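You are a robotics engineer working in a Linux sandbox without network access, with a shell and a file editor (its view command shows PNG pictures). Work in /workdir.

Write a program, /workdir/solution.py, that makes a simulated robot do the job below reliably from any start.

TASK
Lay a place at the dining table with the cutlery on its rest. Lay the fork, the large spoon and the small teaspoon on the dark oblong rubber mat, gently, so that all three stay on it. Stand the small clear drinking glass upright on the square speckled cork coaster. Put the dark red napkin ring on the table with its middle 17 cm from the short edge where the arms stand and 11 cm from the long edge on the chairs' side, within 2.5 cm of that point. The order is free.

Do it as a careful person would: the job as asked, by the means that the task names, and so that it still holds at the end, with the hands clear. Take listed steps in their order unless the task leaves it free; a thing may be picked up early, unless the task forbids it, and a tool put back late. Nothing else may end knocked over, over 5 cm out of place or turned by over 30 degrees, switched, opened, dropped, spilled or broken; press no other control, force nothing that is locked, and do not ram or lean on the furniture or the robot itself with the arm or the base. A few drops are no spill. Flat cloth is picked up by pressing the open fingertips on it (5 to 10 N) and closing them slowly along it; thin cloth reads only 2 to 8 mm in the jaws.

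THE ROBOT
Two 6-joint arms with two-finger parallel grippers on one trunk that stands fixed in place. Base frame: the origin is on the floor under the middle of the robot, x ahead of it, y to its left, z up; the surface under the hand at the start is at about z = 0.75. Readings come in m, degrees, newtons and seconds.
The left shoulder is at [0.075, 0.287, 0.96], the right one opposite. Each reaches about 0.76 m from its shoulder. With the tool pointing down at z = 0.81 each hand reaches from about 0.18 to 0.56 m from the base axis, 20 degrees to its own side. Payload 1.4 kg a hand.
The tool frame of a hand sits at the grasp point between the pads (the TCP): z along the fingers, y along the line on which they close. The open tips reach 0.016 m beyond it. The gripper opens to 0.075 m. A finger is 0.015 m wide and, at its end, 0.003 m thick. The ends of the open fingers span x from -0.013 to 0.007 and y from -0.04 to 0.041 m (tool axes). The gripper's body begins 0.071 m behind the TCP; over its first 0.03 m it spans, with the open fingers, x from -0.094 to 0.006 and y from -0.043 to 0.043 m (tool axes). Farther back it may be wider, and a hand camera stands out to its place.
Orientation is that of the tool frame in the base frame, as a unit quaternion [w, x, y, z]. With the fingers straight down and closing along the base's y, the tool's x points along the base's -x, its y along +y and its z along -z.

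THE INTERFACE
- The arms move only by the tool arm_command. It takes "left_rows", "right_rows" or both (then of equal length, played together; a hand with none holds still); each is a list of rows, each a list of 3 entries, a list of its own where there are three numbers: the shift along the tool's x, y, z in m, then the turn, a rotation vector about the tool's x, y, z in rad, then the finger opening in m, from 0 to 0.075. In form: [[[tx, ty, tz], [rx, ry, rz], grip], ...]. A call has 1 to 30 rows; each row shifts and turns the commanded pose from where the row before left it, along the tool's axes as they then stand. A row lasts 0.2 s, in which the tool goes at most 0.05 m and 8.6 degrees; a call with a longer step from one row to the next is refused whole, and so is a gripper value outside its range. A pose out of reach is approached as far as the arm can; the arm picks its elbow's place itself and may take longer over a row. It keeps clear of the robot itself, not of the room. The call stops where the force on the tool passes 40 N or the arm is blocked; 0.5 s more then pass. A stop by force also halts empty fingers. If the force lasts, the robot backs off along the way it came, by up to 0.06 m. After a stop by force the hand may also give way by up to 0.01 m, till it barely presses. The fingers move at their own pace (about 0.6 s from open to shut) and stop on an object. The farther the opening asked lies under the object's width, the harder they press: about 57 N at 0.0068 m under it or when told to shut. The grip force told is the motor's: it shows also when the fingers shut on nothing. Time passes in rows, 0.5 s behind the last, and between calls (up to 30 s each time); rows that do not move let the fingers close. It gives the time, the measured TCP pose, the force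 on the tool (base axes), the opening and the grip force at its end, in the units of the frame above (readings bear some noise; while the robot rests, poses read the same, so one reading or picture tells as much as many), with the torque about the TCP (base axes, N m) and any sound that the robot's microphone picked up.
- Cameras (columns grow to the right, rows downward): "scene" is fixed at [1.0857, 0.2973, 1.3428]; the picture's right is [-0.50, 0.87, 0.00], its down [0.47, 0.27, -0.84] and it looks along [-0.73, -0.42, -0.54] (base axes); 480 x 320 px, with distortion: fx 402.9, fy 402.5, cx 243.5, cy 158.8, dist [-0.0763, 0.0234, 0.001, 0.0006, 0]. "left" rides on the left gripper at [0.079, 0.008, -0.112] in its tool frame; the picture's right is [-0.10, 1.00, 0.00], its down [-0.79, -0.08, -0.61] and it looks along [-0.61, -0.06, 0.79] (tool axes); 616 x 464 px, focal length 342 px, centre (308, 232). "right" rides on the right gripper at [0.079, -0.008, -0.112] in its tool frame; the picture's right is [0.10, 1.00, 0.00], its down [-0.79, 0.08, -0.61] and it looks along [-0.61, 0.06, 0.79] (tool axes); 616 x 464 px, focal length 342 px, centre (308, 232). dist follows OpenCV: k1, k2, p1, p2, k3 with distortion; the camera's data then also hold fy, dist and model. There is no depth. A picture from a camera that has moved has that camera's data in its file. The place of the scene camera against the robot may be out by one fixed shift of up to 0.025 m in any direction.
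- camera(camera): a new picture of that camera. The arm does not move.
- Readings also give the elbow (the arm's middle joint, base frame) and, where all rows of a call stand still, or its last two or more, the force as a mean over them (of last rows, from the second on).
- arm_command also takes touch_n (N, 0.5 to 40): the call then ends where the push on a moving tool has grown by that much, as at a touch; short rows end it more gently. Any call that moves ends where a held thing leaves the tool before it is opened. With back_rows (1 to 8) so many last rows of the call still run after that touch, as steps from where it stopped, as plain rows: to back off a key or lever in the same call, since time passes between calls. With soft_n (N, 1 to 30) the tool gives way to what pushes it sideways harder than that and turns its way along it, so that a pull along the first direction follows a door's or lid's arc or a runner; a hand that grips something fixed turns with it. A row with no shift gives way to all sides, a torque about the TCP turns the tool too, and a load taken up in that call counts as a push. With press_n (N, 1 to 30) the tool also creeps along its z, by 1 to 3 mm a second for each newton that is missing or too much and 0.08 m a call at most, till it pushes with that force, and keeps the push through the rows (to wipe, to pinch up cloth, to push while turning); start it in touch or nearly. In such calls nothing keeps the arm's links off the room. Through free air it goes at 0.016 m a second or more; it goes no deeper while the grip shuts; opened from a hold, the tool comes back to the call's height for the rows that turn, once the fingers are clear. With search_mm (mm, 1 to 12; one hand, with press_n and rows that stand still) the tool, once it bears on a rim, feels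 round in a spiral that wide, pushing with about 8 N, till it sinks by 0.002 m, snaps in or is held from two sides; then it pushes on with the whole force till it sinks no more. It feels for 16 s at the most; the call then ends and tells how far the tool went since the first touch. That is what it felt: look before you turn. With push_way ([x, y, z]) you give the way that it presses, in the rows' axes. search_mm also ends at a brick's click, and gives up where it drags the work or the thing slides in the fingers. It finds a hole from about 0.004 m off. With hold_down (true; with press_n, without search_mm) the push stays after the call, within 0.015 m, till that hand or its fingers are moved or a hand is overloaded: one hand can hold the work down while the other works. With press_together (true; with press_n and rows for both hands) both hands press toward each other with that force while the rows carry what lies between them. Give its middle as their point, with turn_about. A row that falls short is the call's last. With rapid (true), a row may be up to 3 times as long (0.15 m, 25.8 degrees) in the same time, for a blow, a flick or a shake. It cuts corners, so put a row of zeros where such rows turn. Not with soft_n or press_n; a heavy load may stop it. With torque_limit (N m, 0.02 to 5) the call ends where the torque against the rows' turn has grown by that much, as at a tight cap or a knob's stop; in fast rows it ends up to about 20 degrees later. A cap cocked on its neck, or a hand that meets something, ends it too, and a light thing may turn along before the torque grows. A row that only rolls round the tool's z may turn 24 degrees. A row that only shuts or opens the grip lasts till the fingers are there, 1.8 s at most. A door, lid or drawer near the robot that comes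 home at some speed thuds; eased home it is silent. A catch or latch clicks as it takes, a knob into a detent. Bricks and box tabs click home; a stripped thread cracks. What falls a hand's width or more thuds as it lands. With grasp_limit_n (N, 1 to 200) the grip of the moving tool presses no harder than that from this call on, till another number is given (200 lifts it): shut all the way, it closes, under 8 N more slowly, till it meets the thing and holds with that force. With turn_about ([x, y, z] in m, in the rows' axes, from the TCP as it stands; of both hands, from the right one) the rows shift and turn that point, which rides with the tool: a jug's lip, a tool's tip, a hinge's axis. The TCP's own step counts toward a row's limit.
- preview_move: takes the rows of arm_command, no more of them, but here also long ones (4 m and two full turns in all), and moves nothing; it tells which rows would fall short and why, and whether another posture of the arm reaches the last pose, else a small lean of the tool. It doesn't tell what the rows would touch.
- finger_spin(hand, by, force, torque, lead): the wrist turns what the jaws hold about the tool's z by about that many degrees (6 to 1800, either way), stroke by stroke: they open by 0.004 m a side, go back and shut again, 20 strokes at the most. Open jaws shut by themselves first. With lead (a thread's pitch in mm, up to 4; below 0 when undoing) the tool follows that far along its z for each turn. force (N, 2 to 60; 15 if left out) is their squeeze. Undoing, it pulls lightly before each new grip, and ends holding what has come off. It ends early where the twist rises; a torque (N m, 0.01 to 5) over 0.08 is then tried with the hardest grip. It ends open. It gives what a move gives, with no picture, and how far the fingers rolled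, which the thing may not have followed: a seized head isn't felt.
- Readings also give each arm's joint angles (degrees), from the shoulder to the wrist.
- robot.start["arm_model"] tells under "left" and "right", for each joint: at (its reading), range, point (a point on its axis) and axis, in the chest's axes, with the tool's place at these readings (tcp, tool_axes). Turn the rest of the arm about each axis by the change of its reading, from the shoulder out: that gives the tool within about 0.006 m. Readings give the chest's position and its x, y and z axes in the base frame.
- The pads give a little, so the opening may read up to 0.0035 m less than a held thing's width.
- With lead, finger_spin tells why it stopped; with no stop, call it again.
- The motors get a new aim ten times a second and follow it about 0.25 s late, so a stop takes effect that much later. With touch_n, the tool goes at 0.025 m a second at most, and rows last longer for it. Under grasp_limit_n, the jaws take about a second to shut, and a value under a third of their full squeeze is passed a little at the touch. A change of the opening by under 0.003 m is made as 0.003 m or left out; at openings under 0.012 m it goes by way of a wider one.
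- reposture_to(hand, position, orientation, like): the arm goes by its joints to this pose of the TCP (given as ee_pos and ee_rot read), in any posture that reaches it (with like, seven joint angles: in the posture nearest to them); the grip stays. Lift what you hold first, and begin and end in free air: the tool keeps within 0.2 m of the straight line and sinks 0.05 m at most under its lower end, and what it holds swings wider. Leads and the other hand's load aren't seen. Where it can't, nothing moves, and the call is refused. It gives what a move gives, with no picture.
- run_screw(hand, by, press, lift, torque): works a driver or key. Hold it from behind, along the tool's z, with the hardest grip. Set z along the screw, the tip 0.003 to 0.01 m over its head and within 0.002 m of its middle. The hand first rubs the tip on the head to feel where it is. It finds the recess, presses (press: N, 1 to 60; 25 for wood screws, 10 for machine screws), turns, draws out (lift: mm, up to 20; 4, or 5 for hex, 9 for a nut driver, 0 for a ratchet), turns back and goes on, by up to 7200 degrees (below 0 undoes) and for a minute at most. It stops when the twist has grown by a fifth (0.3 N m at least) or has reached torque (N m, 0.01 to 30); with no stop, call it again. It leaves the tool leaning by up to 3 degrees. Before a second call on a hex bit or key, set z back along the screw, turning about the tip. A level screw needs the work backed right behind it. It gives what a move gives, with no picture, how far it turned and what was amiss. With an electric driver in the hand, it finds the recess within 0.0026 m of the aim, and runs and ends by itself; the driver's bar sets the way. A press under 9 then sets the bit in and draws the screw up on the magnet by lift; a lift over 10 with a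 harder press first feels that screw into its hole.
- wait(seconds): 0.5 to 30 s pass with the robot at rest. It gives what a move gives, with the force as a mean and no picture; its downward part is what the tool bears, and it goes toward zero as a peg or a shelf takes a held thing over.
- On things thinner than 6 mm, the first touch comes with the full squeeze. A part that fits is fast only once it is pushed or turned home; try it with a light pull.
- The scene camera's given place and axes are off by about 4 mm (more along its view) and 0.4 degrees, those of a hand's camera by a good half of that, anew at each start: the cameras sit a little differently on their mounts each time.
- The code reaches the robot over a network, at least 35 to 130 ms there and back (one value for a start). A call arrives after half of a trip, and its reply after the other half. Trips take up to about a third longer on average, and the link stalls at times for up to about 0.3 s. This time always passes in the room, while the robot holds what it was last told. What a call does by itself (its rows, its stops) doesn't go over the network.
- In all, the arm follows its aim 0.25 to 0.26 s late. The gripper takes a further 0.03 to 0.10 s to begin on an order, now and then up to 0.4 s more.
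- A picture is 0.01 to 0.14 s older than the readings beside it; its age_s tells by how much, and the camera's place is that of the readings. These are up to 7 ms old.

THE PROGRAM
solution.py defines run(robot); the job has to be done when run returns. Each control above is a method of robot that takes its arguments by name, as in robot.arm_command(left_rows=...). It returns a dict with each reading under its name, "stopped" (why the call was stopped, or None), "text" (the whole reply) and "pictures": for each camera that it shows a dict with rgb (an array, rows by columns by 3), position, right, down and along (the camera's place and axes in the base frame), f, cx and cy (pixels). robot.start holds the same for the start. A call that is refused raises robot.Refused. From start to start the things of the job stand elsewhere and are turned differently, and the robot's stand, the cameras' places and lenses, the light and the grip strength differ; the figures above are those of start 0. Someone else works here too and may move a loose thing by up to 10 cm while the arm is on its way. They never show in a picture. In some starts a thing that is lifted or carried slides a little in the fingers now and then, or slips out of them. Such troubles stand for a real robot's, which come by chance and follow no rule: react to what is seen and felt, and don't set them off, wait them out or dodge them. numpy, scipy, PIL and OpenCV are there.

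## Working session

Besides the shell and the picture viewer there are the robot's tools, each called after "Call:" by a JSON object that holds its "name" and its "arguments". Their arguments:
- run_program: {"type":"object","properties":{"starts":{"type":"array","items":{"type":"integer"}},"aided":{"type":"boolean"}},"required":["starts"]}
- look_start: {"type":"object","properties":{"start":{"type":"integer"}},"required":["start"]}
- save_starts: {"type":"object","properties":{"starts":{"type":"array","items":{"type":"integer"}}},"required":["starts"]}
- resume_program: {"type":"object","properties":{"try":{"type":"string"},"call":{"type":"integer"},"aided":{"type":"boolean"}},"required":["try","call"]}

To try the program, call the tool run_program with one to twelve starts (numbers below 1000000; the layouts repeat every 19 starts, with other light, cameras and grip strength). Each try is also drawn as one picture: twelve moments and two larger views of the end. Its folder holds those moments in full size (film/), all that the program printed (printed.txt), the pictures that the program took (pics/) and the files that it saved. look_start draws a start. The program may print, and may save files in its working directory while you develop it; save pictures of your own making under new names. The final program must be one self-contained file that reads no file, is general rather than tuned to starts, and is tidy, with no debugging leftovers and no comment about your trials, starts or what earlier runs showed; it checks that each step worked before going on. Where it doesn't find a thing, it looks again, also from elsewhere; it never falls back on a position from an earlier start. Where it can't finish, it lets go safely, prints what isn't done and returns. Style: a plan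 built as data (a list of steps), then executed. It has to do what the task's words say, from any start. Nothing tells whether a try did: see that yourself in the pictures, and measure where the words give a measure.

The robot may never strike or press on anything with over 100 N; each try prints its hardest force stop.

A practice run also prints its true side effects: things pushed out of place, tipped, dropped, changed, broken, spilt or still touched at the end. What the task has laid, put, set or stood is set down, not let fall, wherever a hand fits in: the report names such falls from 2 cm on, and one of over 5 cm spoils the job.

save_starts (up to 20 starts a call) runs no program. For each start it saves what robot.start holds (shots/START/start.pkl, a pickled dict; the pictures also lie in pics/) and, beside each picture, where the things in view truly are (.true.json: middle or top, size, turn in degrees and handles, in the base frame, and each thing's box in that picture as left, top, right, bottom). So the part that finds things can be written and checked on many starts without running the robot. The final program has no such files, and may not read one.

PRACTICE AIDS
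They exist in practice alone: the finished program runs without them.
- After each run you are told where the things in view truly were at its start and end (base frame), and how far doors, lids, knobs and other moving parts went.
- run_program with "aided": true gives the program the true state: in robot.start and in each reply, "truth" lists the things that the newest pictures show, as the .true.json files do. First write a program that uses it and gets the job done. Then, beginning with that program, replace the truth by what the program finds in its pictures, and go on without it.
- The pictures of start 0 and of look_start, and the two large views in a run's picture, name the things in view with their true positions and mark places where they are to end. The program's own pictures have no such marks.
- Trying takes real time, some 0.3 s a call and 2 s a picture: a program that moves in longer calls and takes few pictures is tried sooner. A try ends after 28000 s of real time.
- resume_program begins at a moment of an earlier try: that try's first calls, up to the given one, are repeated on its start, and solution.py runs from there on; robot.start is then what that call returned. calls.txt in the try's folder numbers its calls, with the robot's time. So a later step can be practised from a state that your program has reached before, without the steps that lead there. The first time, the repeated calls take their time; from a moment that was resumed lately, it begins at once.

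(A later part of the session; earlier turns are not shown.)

```bash
cd /workdir && ls && ls runs | tail -30 && wc -l src/*
```

```text
build.py
core.py
dev.py
ed.py
fitbox.py
kin0.py
leads.py
mem.py
mont.py
old
pics
pics.py
plan.py
rec.py
res.py
runs
shots
solution.py
src
src_v1
src_v2
start0
surv.py
t10.py
t11.py
t12.py
t13.py
t14.py
t15.py
t16.py
t17.py
t18.py
t19.py
t2.py
t20.py
t21.py
t22.py
t23.py
t24.py
t25.py
t26.py
t27.py
t28.py
t29.py
t30.py
t31.py
t32.py
t33.py
t34.py
t5.py
t8.py
t9.py
truth.py
v
x_data.py
x_drop.py
x_sing.py
x_survey.py
x_sync.py
012_start22
013_start22
014_start22
015_start22
016_start22
017_start22
018_start38
018_start39
018_start41
018_start42
018_start43
018_start44
019_start40
019_start46
019_start47
019_start48
019_start49
019_start53
019_start54
019_start55
019_start64
019_start69
019_start70
019_start71
020_start46
020_start48
020_start49
020_start56
020_start64
020_start70
  114 src/a_head.py
   90 src/b_kin.py
  352 src/c_view.py
  152 src/d_table.py
  129 src/e_arm.py
  124 src/f_plan.py
  326 src/g_job.py
 1287 total
```

```bash
cd /workdir && cat src/a_head.py src/b_kin.py src/c_view.py
```

```text
"""Lay a place: cutlery on the mat, the glass on the coaster, the napkin ring at its spot.

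The hands first survey the table. The outlines in these pictures give both the places of the things
and the error of each arm's readings. Then every step of PLAN is done, looked at, and redone if need be.
"""
from contextlib import suppress
from dataclasses import dataclass, field, replace
from itertools import cycle, islice, product

import cv2
import numpy as np
from scipy import ndimage
from scipy.spatial.transform import Rotation

TABLE_Z = 0.75
UP = np.array([0.0, 0.0, 1.0])
FULL_OPENING = 0.075
LIFT = 0.028                              # how far a thing is lifted before it is carried off
TIP = np.array([0.004, 0.0, 0.016])       # the fingertips in the tool frame


class Trouble(Exception):
    """A move or a check did not come out as it should."""


# ---------------------------------------------------------------- poses (4 x 4, single or stacked)

def turn(rotvec):
    rotvec = np.asarray(rotvec, float)
    return Rotation.from_rotvec(rotvec.reshape(-1, 3)).as_matrix().reshape(rotvec.shape + (3,))


def rotvec(axes):
    return Rotation.from_matrix(axes.reshape(-1, 3, 3)).as_rotvec().reshape(axes.shape[:-1])


def pose(position, axes):
    position = np.asarray(position, float)
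    result = np.zeros(np.broadcast_shapes(position.shape[:-1], axes.shape[:-2]) + (4, 4))
    result[..., :3, :3], result[..., :3, 3], result[..., 3, 3] = axes, position, 1
    return result


def hand_axes(yaw, tilt):
    """Fingers down, leaning forward by tilt about their closing line, and turned by yaw."""
    return turn(np.multiply.outer(yaw, UP)) @ turn(np.multiply.outer(np.pi - tilt, [0, 1, 0]))


def shifted(frame, shift):
    return pose(frame[..., :3, 3] + shift, frame[..., :3, :3])


def twisted(frame, twist):
    """The pose shifted by twist[:3] and turned in place by twist[3:], both in base axes."""
    return pose(frame[..., :3, 3] + twist[..., :3], turn(twist[..., 3:]) @ frame[..., :3, :3])


def twist_between(start, end):
    spin = rotvec(end[..., :3, :3] @ np.swapaxes(start[..., :3, :3], -1, -2))
    return np.concatenate([end[..., :3, 3] - start[..., :3, 3], spin], -1)


def transform(frame, points):
    return points @ np.swapaxes(frame[..., :3, :3], -1, -2) + frame[..., None, :3, 3]


def line(start, end, step=0.005):
    """Poses from start to end, at most step apart."""
    twist = twist_between(start, end)
    return twisted(start, np.outer(np.linspace(0, 1, int(extent(twist) / step) + 2), twist))


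def extent(twist):
    """The length of a move, with a degree counted as 4 mm."""
    return np.maximum(np.linalg.norm(twist[..., :3], axis=-1), np.linalg.norm(twist[..., 3:], axis=-1) * 0.23)


def heading(angle):
    return np.stack([np.cos(angle), np.sin(angle), np.zeros_like(angle)], -1)


def wrap(angle, period=2 * np.pi):
    return (angle + period / 2) % period - period / 2


def unit(vectors):
    return vectors / np.maximum(np.linalg.norm(vectors, axis=-1, keepdims=True), 1e-12)


# ---------------------------------------------------------------- the hand's shape

FINGER_SECTIONS = [(0.016, -0.004, 0.003), (-0.005, -0.015, 0.008), (-0.030, -0.038, 0.015),
                   (-0.060, -0.088, 0.025), (-0.082, -0.094, 0.025)]      # tool z, far x, thickness
PALM = [(-0.094, 0.008), (-0.050, 0.050), (-0.105, -0.064)]
WRIST = [(-0.076, -0.012), (-0.032, 0.032), (-0.200, -0.105)]
CAMERA = [(0.066, 0.108), (-0.028, 0.028), (-0.145, -0.103)]


def box_points(spans, count=2):
    return np.stack(np.meshgrid(*[np.linspace(*span, count) for span in spans]), -1).reshape(-1, 3)


def finger_sections(opening):
    """The corners of both fingers' cross-sections in the tool frame: [finger, section, corner, xyz]."""
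    return np.array([[[(x, sign * (opening / 2 + y), z) for x in (far, 0.008) for y in (0, thickness)]
                      for z, far, thickness in FINGER_SECTIONS] for sign in (-1, 1)])


def hand_points(opening):
    """Points all over the hand, in the tool frame."""
    corners = finger_sections(opening)
    rings = np.linspace(corners[:, :-1], corners[:, 1:], 3, endpoint=False)
    fingers = np.linspace(rings[..., :2, :], rings[..., 2:, :], 4).reshape(-1, 3)
    return np.vstack([fingers, box_points(PALM, 5), box_points(WRIST, 3), box_points(CAMERA, 4)])


# ---------------------------------------------------------------- kinematics

class Chain:
    """One arm's joints, and the error between the pose that is read and the true one."""

    ERROR_SPREAD = np.r_[np.radians([0.7, 1, 1, 2, 2, 2]), [0.003] * 3, np.radians([2.5] * 3)]
    LEAST_BEND = np.radians(38)         # with a straighter elbow the arm follows its aim badly

    def __init__(self, start, side):
        model = start["arm_model"][side]
        chest = pose(start["chest position"], np.array(start["chest axes"]).T)
        self.real = [i for i, axis in enumerate(model["axis"]) if any(axis)]
        self.rest = np.radians(model["at"])[self.real]
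        self.limits = np.radians(model["range"])[self.real]
        self.points = transform(chest, np.array(model["point"])[self.real])
        self.axes = unit(np.array(model["axis"])[self.real] @ chest[:3, :3].T)
        self.tool = chest @ pose(model["tcp"], turn(rotvec(np.array(model["tool_axes"]).T)))
        self.error = np.zeros(12)       # joint offsets, then a shift and a turn in the tool's axes

    def forward(self, joints):
        """The tool's pose and its Jacobian."""
        link = np.broadcast_to(np.eye(4), joints.shape[:-1] + (4, 4))
        axes, points = [], []
        for i, (axis, point) in enumerate(zip(self.axes, self.points)):
            axes.append(link[..., :3, :3] @ axis)
            points.append(link[..., :3, :3] @ point + link[..., :3, 3])
            spin = turn(np.multiply.outer(joints[..., i] - self.rest[i], axis))
            link = link @ pose(point - spin @ point, spin)
        tool, axes, points = link @ self.tool, np.stack(axes, -2), np.stack(points, -2)
        jacobian = np.concatenate([np.cross(axes, tool[..., None, :3, 3] - points), axes], -1)
        return tool, np.swapaxes(jacobian, -1, -2)

    def wrist(self, tools):
        """Where the wrist is, seen from the first joint."""
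        local = np.linalg.inv(self.tool)[None, :3] @ np.r_[self.points[5], 1]
        return transform(tools, local)[..., 0, :] - self.points[0]

    def guess(self, tools):
        bearing, resting = (np.arctan2(wrist[..., 1], wrist[..., 0]) for wrist in map(self.wrist, (tools, self.tool)))
        joints = np.zeros(tools.shape[:-2] + (6,)) + np.radians([0, 25, 95, 45, 90, 0])
        joints[..., 0] = self.rest[0] + (bearing - resting) * self.axes[0, 2]
        return joints

    def inverse(self, tools, joints=None, rounds=18):
        """Joint angles for these poses, and how far (rad) they stay from their ends; below 0 if out of reach."""
        joints = self.guess(tools) if joints is None else joints
        scale = np.array([1, 1, 1, 0.2, 0.2, 0.2])
        for _ in range(rounds):
            reached, jacobian = self.forward(joints)
            miss, jacobian = twist_between(reached, tools) * scale, jacobian * scale[:, None]
            if np.abs(miss).max() < 1e-4:
                break
            flipped = np.swapaxes(jacobian, -1, -2)
            step = np.linalg.solve(flipped @ jacobian + 2e-5 * np.eye(6), flipped @ miss[..., None])[..., 0]
            joints = joints + step / np.maximum(1, np.abs(step).max(-1, keepdims=True) / 0.5)
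            joints[..., 2] = np.maximum(joints[..., 2], np.radians(20))
        slack = np.minimum(joints - self.limits[:, 0], self.limits[:, 1] - joints).min(-1)
        slack = np.minimum(slack, 0.4 * (joints[..., 2] - self.LEAST_BEND))
        return joints, np.where(np.abs(miss).max(-1) < 1e-3, slack, -1.0)

    def error_effect(self, joints):
        """The matrix that turns self.error into a twist of the tool."""
        tool, jacobian = self.forward(joints)
        mount = np.zeros_like(jacobian)
        mount[..., :3, :3] = mount[..., 3:, 3:] = tool[..., :3, :3]
        return np.concatenate([jacobian, mount], -1)

    def true_pose(self, read, joints):
        return twisted(read, self.error_effect(joints) @ self.error)

    def solve(self, tools):
        """For true poses: the joint angles that have to be read there, and their slack."""
        joints, slack = self.inverse(tools, rounds=6)
        for rounds in (2, 10):
            joints, slack = self.inverse(twisted(tools, -self.error_effect(joints) @ self.error), joints, rounds)
        return joints, slack

    def yaw(self, tool):
        """The hand's yaw, counted so that the wrist can turn from any one value straight to any other."""
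        offset = tool[..., :2, 3] - self.points[0, :2]
        bearing = np.arctan2(offset[..., 1], offset[..., 0])
        return bearing + wrap(np.arctan2(-tool[..., 0, 1], tool[..., 1, 1]) - bearing)


def read_state(reply, side, chain):
    """The tool's pose and the joint angles in a reply."""
    axes = Rotation.from_quat(np.roll(reply[side + "_ee_rot"], -1)).as_matrix()
    return pose(reply[side + "_ee_pos"], axes), np.radians(reply[side + "_joint angles"])[chain.real]


# ---------------------------------------------------------------- pictures

class View:
    """A picture from a hand's camera, as four channels: redness, brightness, blueness, yellowness."""

    WOBBLE_SPREAD = np.r_[[0.0007] * 3, np.radians([0.25] * 3)]

    def __init__(self, picture, chain, read, joints, opening):
        self.chain, self.read, self.effect = chain, read, chain.error_effect(joints)
        self.wobble = np.zeros(6)       # what the arm's steady error leaves unexplained in this picture
        axes = np.array([picture["right"], picture["down"], picture["along"]]).T
        self.mount = np.linalg.inv(read) @ pose(picture["position"], turn(rotvec(axes)))
        self.focal, self.centre = picture["f"], np.array([picture["cx"], picture["cy"]]) - 0.5
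        self.update()
        red, green, blue = cv2.split(np.log(cv2.GaussianBlur(picture["rgb"].astype(np.float32), (0, 0), 0.8) + 8))
        self.channels = np.dstack([red - green, green, blue, green - blue])
        self.channels[self.hand_mask(opening)] = np.nan

    def update(self):
        self.tool = twisted(self.read, self.effect @ self.chain.error + self.wobble)
        self.camera = self.tool @ self.mount
        self.eye = self.camera[:3, 3]

    def project(self, points):
        """Pixels and depths of points in the base frame."""
        local = (points - self.eye) @ self.camera[:3, :3]
        depth = np.maximum(local[..., 2:], 1e-3)
        return local[..., :2] / depth * self.focal + self.centre, depth[..., 0]

    def hand_mask(self, opening):
        mask = np.zeros(self.channels.shape[:2], np.uint8)
        parts = [box_points(PALM)] + [finger[i:i + 2].reshape(-1, 3) for finger in finger_sections(opening)
                                      for i in range(len(finger) - 1)]
        for part in parts:
            pixels, _ = self.project(transform(self.tool, part))
            cv2.fillConvexPoly(mask, cv2.convexHull(np.int32(pixels)), 1)
        return cv2.dilate(mask, cv2.getStructuringElement(cv2.MORPH_ELLIPSE, (15, 15))) > 0

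    def cue(self, weights):
        return self.channels @ np.float32(weights)


def sample(image, pixels):
    """The image at these pixels (at least two leading axes); NaN outside it."""
    grid = np.clip(pixels, -10, 1e4).astype(np.float32).reshape(-1, pixels.shape[-2], 2)
    values = cv2.remap(image, grid, None, cv2.INTER_LINEAR, borderValue=(np.nan,) * 4)
    return values.reshape(pixels.shape[:-1] + image.shape[2:])


def ground_grid(low, high, step, z=0.0):
    xs, ys = np.meshgrid(np.arange(low[0], high[0], step), np.arange(low[1], high[1], step), indexing="ij")
    return np.dstack([xs, ys, np.full_like(xs, z)])


# ---------------------------------------------------------------- the things and their outlines

def rounded_rectangle(length, width, radius):
    angles = np.linspace(0, np.pi / 2, 6) + np.arange(4)[:, None] * np.pi / 2
    centres = np.array([[1, 1], [-1, 1], [-1, -1], [1, -1]]) * [length / 2 - radius, width / 2 - radius]
    return (centres[:, None] + radius * heading(angles)[..., :2]).reshape(-1, 2)


def spoon_outline(length, handle, bowl_length, bowl_width):
    neck = np.pi - np.arcsin(handle / bowl_width)
    bowl = heading(np.linspace(-neck, neck, 20))[:, :2] * [bowl_length / 2, bowl_width / 2]
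    return np.vstack([[[-length / 2, handle / 2], [-length / 2, -handle / 2]], bowl + [(length - bowl_length) / 2, 0]])


def fork_outline(length, handle, head_length, head_width):
    neck = length / 2 - head_length
    side = np.array([[-length / 2, -handle / 2], [neck, -handle / 2], [neck, -head_width / 2],
                     [length / 2, -head_width / 2]])
    return np.vstack([side, side[::-1] * [1, -1]])


@dataclass(eq=False)
class Thing:
    """Something on the table. Its cue (weights on a view's channels) rises by about 1 at its outline, outward."""

    name: str
    height: float
    cue: tuple
    place: np.ndarray = None        # x, y and yaw; None while it is not known
    floor: float = TABLE_Z
    ceiling: float = np.inf         # a rise beyond this is the edge of something else
    sure: float = 0.62              # the share of its outline that has to be seen on edges
    small: bool = True              # whether it is put on other things, and not they on it
    closed: bool = True             # whether the outline goes all the way round
    width: float = 0.0              # between the jaws
    play: float = 0.022             # how much wider the jaws open for it
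    squeeze: float = 200.0          # the limit of the grip's force
    weight: float = 0.0             # in N, if it is enough to pull the arm down

    @property
    def size(self):
        return 2 * np.linalg.norm(self.footprint()[:, :2] - self.place[:2], axis=1).max()

    def frame(self):
        return pose([*self.place[:2], self.floor], turn(self.place[2] * UP))

    def move_to(self, frame):
        self.place, self.floor = np.r_[frame[:2, 3], np.arctan2(frame[1, 0], frame[0, 0])], frame[2, 3]

    def contrast(self, view):
        return view.cue(self.cue)

    def depth(self, points):
        """How far these points lie inside its footprint; below 0 outside."""
        corners = self.footprint()[:, :2]
        sides = np.roll(corners, -1, 0) - corners
        offsets = points[..., None, :2] - corners
        share = np.clip(np.sum(offsets * sides, -1) / np.sum(sides * sides, -1), 0, 1)
        distance = np.linalg.norm(offsets - share[..., None] * sides, axis=-1).min(-1)
        bearings = np.arctan2(offsets[..., 1], offsets[..., 0])
        winding = wrap(np.roll(bearings, -1, -1) - bearings).sum(-1)
        return np.where(np.abs(winding) > 1, distance, -distance)


@dataclass(eq=False)
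class Flat(Thing):
    """A flat thing with a counterclockwise outline."""

    corners: np.ndarray = None
    edge: tuple = (0.0, 0.0)        # heights of the outline where it faces the camera, and where not
    yaws: np.ndarray = field(default_factory=lambda: np.arange(-180, 180, 3))

    def __post_init__(self):
        corners = np.vstack([self.corners, self.corners[:1]]) if self.closed else self.corners[:3]
        sides = np.diff(corners, axis=0)
        ends = np.r_[0, np.cumsum(np.linalg.norm(sides, axis=1))]
        along = (np.arange(120) + 0.5) / 120 * ends[-1]
        side = np.searchsorted(ends, along) - 1
        self.tangents = np.c_[unit(sides)[side], np.zeros(120)]
        self.points = np.c_[corners[side], np.zeros(120)] + self.tangents * (along - ends[side])[:, None]
        self.weights = np.ones(120)

    def outline(self, eye, margin=0.0):
        """Points of the outline as seen from eye, and its tangents there."""
        frame = self.frame()
        points, tangents = transform(frame, self.points), self.tangents @ frame[:3, :3].T
        outward = np.cross(tangents, UP)
        facing = np.sum(outward * (eye - points), -1) > 0
        return points + margin * outward + np.outer(np.where(facing, *self.edge), UP), tangents

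    def footprint(self):
        return transform(self.frame(), np.c_[self.corners, np.zeros(len(self.corners))])

    def response(self, views, low, high, blur):
        """How well the outline fits on a grid of places: the grid, the fit and the best yaw."""
        step = max(0.002, blur * 0.7)
        grid = ground_grid(low, high, step, self.floor + self.edge[1])
        slopes, total = np.zeros(grid.shape[:2] + (2,)), np.full(grid.shape[:2], 1e-6)
        for view in views:
            pixels, depth = view.project(grid)
            top = ndimage.gaussian_filter(sample(self.contrast(view), pixels), blur / step * 0.6, truncate=2.5)
            slope = np.dstack(np.gradient(top)) * 2.5 * blur / step
            weight = np.isfinite(slope).all(-1) / np.maximum(depth, 0.25) ** 2
            slope = np.nan_to_num(slope / np.sqrt(0.25 + np.sum(slope ** 2, -1, keepdims=True)))
            slopes, total = slopes + slope * weight[..., None], total + weight
        slopes = np.float32(slopes / total[..., None])
        best, best_yaw = np.full(total.shape, -1.0), np.zeros(total.shape)
        for yaw in np.radians(self.yaws):
            spin = turn(yaw * UP)
            cells = np.round((self.points @ spin.T)[:, :2] / step).astype(int)
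            first = np.minimum(cells.min(0), 0)
            normals = np.cross(self.tangents @ spin.T, UP) * self.weights[:, None] / self.weights.sum()
            kernel = np.zeros((*(np.maximum(cells.max(0), 0) - first + 1), 2), np.float32)
            np.add.at(kernel, tuple((cells - first).T), normals[:, :2])
            fit = sum(cv2.filter2D(slopes[..., i], -1, kernel[..., i], anchor=(-int(first[1]), -int(first[0])),
                                   borderType=cv2.BORDER_CONSTANT) for i in range(2))
            best_yaw[fit > best] = yaw
            best = np.maximum(best, fit)
        return grid, best, best_yaw


@dataclass(eq=False)
class Top(Flat):
    """The table's top. Its outline runs along the first two sides only, and only wood can make it."""

    def contrast(self, view):
        cue = view.cue(self.cue)
        return np.minimum(cue, np.nanpercentile(cue[::8, ::8], 20) + 1)


@dataclass(eq=False)
class Cutlery(Flat):
    balance: float = 0.0            # where it is gripped, from its middle toward its head
    cue_on_mat = (0, -2.0, 0, 0)

    def __post_init__(self):
        super().__post_init__()
        plain = (np.abs(self.tangents[:, 0]) > 0.999) & (np.abs(self.points[:, 1]) < self.width * 0.51)
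        self.weights = np.where(plain, 1.0, 2.0)
        self.points[~plain & (self.points[:, 0] > 0), 2] = max(0.0, self.height * 0.8 - self.edge[1])

    def contrast(self, view):
        return view.cue(self.cue if self.floor < TABLE_Z + 0.01 else self.cue_on_mat)


@dataclass(eq=False)
class Round(Thing):
    """An upright thing with a round, perhaps tapering wall."""

    radii: tuple = (0.0, 0.0)       # of its outline, at the foot and at the top
    foot: float = 0.0               # the height where its outline begins
    wall: float = 0.0               # how far it reaches beyond its outline
    weights = np.ones(48)

    def outline(self, eye, margin=0.0, centres=None):
        """Points of the silhouette as seen from eye, and its tangents there."""
        centres = np.array([*self.place[:2], self.floor]) if centres is None else centres
        offset, taper = eye - centres, (self.radii[1] - self.radii[0]) / self.height
        bearing = np.arctan2(offset[..., 1:2], offset[..., :1])
        distance = np.linalg.norm(offset[..., :2], axis=-1, keepdims=True)
        half = np.arccos(np.clip((self.radii[0] + taper * offset[..., 2:]) / (distance + 1e-9), 0, 1))
        share, ones = (np.arange(12) + 0.5) / 12, np.ones(12)
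        angles = bearing + np.concatenate([half * (2 * share - 1), half * ones,
                                           half + (2 * np.pi - 2 * half) * share, -half * ones], -1)
        heights = self.foot + np.r_[0 * ones, share, ones, share[::-1]][:, None] * (self.height - self.foot)
        outward, rising = heading(angles), np.repeat([0, 1, 0, -1], 12)[:, None]
        points = centres[..., None, :] + outward * (self.radii[0] + taper * heights + margin) + heights * UP
        return points, np.where(rising == 0, np.cross(UP, outward), rising * (UP + taper * outward))

    def footprint(self):
        return np.r_[self.place[:2], self.floor] + (max(self.radii) + self.wall) * heading(np.arange(16) * np.pi / 8)

    def response(self, views, low, high, blur):
        grid = ground_grid(low, high, 0.005, self.floor)
        total, count = np.zeros(grid.shape[:2]), np.zeros(grid.shape[:2])
        for view in views:
            cue = cv2.blur(self.contrast(view), (3, 3))
            for row, centres in enumerate(grid):
                pixels, normals, scale = project_outline(view, *self.outline(view.eye, centres=centres))
                across = normals * scale[..., None] * 0.004
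                rise = sample(cue, pixels + across) - sample(cue, pixels - across)
                total[row] += np.nansum(np.clip(rise, -0.7, 0.7) * (np.abs(rise) < self.ceiling), -1) / 0.7
                count[row] += np.isfinite(rise).sum(-1)
        return grid, total / np.maximum(count, len(self.weights)), np.zeros(total.shape)


def project_outline(view, points, tangents):
    """An outline's pixels, its outward normals in the picture, and the pixels per metre there."""
    pixels, depth = view.project(points)
    along = unit(view.project(points + 1e-3 * tangents)[0] - pixels)
    return pixels, along[..., ::-1] * [-1, 1], view.focal / depth


def make_things():
    metal = (4.0, 0, -0.25, 0)
    things = [
        Top("table", 0.0, (-8.0, 0, 0, 0), corners=np.array([[0, 0.75], [0, 0], [0.45, 0], [1, 0], [1, 1], [0, 1]]),
            edge=(-0.025, 0), yaws=np.arange(-16, 17, 2), small=False, closed=False, sure=0.55),
        Flat("mat", 0.012, (4.0, 1.2, 0, 0), corners=rounded_rectangle(0.2475, 0.108, 0.02), edge=(0.0034, 0.0096),
             yaws=np.arange(-90, 90, 3), small=False),
        Flat("coaster", 0.006, (0, -2.5, 0, 0), corners=rounded_rectangle(0.09, 0.09, 0.012), edge=(0.003, 0.0045),
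             yaws=np.arange(-45, 45, 5), small=False),
        Flat("pill box", 0.022, (3.0, 0, 0, 0), corners=rounded_rectangle(0.21, 0.042, 0.003), edge=(0.001, 0.022),
             yaws=np.arange(-90, 90, 3), small=False),
        Cutlery("fork", 0.004, metal, corners=fork_outline(0.185, 0.012, 0.052, 0.024), edge=(0.001, 0.0026),
                width=0.012, balance=0.0),
        Cutlery("spoon", 0.007, metal, corners=spoon_outline(0.184, 0.012, 0.052, 0.036), edge=(0.001, 0.003),
                width=0.012, balance=0.018),
        Cutlery("teaspoon", 0.005, metal, corners=spoon_outline(0.135, 0.010, 0.038, 0.026), edge=(0.001, 0.0026),
                width=0.010, balance=0.010),
        Round("ring", 0.03, (-2.0, 0, 0, 0), radii=(0.0217, 0.0217), wall=0.002, width=0.044, squeeze=25),
        Round("glass", 0.085, (12.0, 1.0, 0, -4.0), ceiling=2.3, radii=(0.0205, 0.0283), foot=0.005, wall=0.002,
              width=0.056, squeeze=25, weight=2.0),
    ]
    return {thing.name: thing for thing in things}


# ---------------------------------------------------------------- fitting outlines to pictures

def find_edges(thing, view, reach):
    """For each point of the outline the strongest edge within reach (m) of it."""
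    points, tangents = thing.outline(view.eye)
    pixels, normals, scale = project_outline(view, points, tangents)
    span = np.clip(reach * scale, 2.5, 60)[:, None]
    offsets = np.linspace(-1, 1, 41) * span
    half_step = normals[:, None] * np.maximum(1.5, span / 10)[..., None]
    cue, spots = thing.contrast(view), pixels[:, None] + normals[:, None] * offsets[..., None]
    rise = sample(cue, spots + half_step) - sample(cue, spots - half_step)
    seen = np.isfinite(rise[:, 20])
    best = np.argmax(np.nan_to_num(rise) * np.exp(-0.4 * (offsets / span) ** 2), 1)
    index = np.arange(len(points))
    strength = np.nan_to_num(rise[index, best]) * (seen & ~np.any(np.abs(rise) > thing.ceiling, 1))
    return dict(points=points, normals=normals, scale=scale, miss=offsets[index, best], seen=seen,
                strength=np.clip(strength / 0.35 - 0.3, 0, 1))


def agreement(thing, views):
    """The share of the visible outline that lies on edges, and the share that is visible at all."""
    hits = count = 0.0
    seen = np.zeros(len(thing.weights), bool)
    for view in views:
        edges = find_edges(thing, view, 0.004)
        near = np.abs(edges["miss"]) < np.maximum(1.8, 0.0022 * edges["scale"])
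        hits += np.sum(thing.weights * edges["strength"] * near)
        count += np.sum(thing.weights * edges["seen"])
        seen |= edges["seen"]
    return hits / max(count, 1), np.average(seen, weights=thing.weights)


def fit(things, views, reaches, calibrate=False):
    """Move the outlines onto the edges; with calibrate, find the arms' errors along with them."""
    chains = list({view.chain: None for view in views}) if calibrate else []
    blocks = [(thing, np.array([0.02, 0.02, 0.2]), None) for thing in things]
    blocks += [(chain, Chain.ERROR_SPREAD, "error") for chain in chains]
    blocks += [(view, View.WOBBLE_SPREAD, "wobble") for view in views if calibrate]
    ends = np.cumsum([len(spread) for _, spread, _ in blocks])
    columns = {owner: slice(end - len(spread), end) for (owner, spread, _), end in zip(blocks, ends)}
    prior = np.concatenate([spread for _, spread, _ in blocks]) ** -2.0
    for reach in reaches:
        rows, misses, weights, softness = [], [], [], []
        for view in views:
            for thing in things:
                edges = find_edges(thing, view, reach)
                used = edges["strength"] > 0
                points, normals, scale = edges["points"][used], edges["normals"][used], edges["scale"][used]
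                slant = np.sum(normals * (view.project(points)[0] - view.centre), 1) / view.focal
                pull = scale[:, None] * np.c_[normals, -slant] @ view.camera[:3, :3].T
                row = np.zeros((len(points), ends[-1]))
                row[:, columns[thing]] = np.c_[pull[:, :2], np.cross(points - [*thing.place[:2], 0], pull)[:, 2]]
                if isinstance(thing, Round):
                    row[:, columns[thing].stop - 1] = 0
                if calibrate:
                    row[:, columns[view]] = -np.c_[pull, np.cross(points - view.tool[:3, 3], pull)]
                    row[:, columns[view.chain]] = row[:, columns[view]] @ view.effect
                rows.append(row)
                misses.append(edges["miss"][used])
                weights.append(edges["strength"][used] / 2.5 ** 2)
                softness.append(np.maximum(0.8, 0.3 * reach * scale))
        rows, misses, weights, softness = map(np.concatenate, (rows, misses, weights, softness))
        values = np.concatenate([getattr(owner, name) if name else np.zeros(3) for owner, _, name in blocks])
        step = np.zeros(ends[-1])
        for _ in range(4):
            weighted = rows.T * weights / (1 + ((misses - rows @ step) / softness) ** 2)
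            step = np.linalg.solve(weighted @ rows + np.diag(prior), weighted @ misses - prior * values)
        for owner, _, name in blocks:
            setattr(owner, name or "place", getattr(owner, name or "place") + step[columns[owner]])
        for view in views:
            view.update()


def candidates(thing, views, low, high, blur=0.004, count=6):
    """The places where the outline fits best, best first."""
    grid, response, yaws = thing.response(views, low, high, blur)
    peaks = np.argwhere(response == ndimage.maximum_filter(response, 7))
    peaks = sorted(map(tuple, peaks), key=lambda peak: -response[peak])[:count]
    return [np.array([*grid[peak][:2], yaws[peak]]) for peak in peaks]
```

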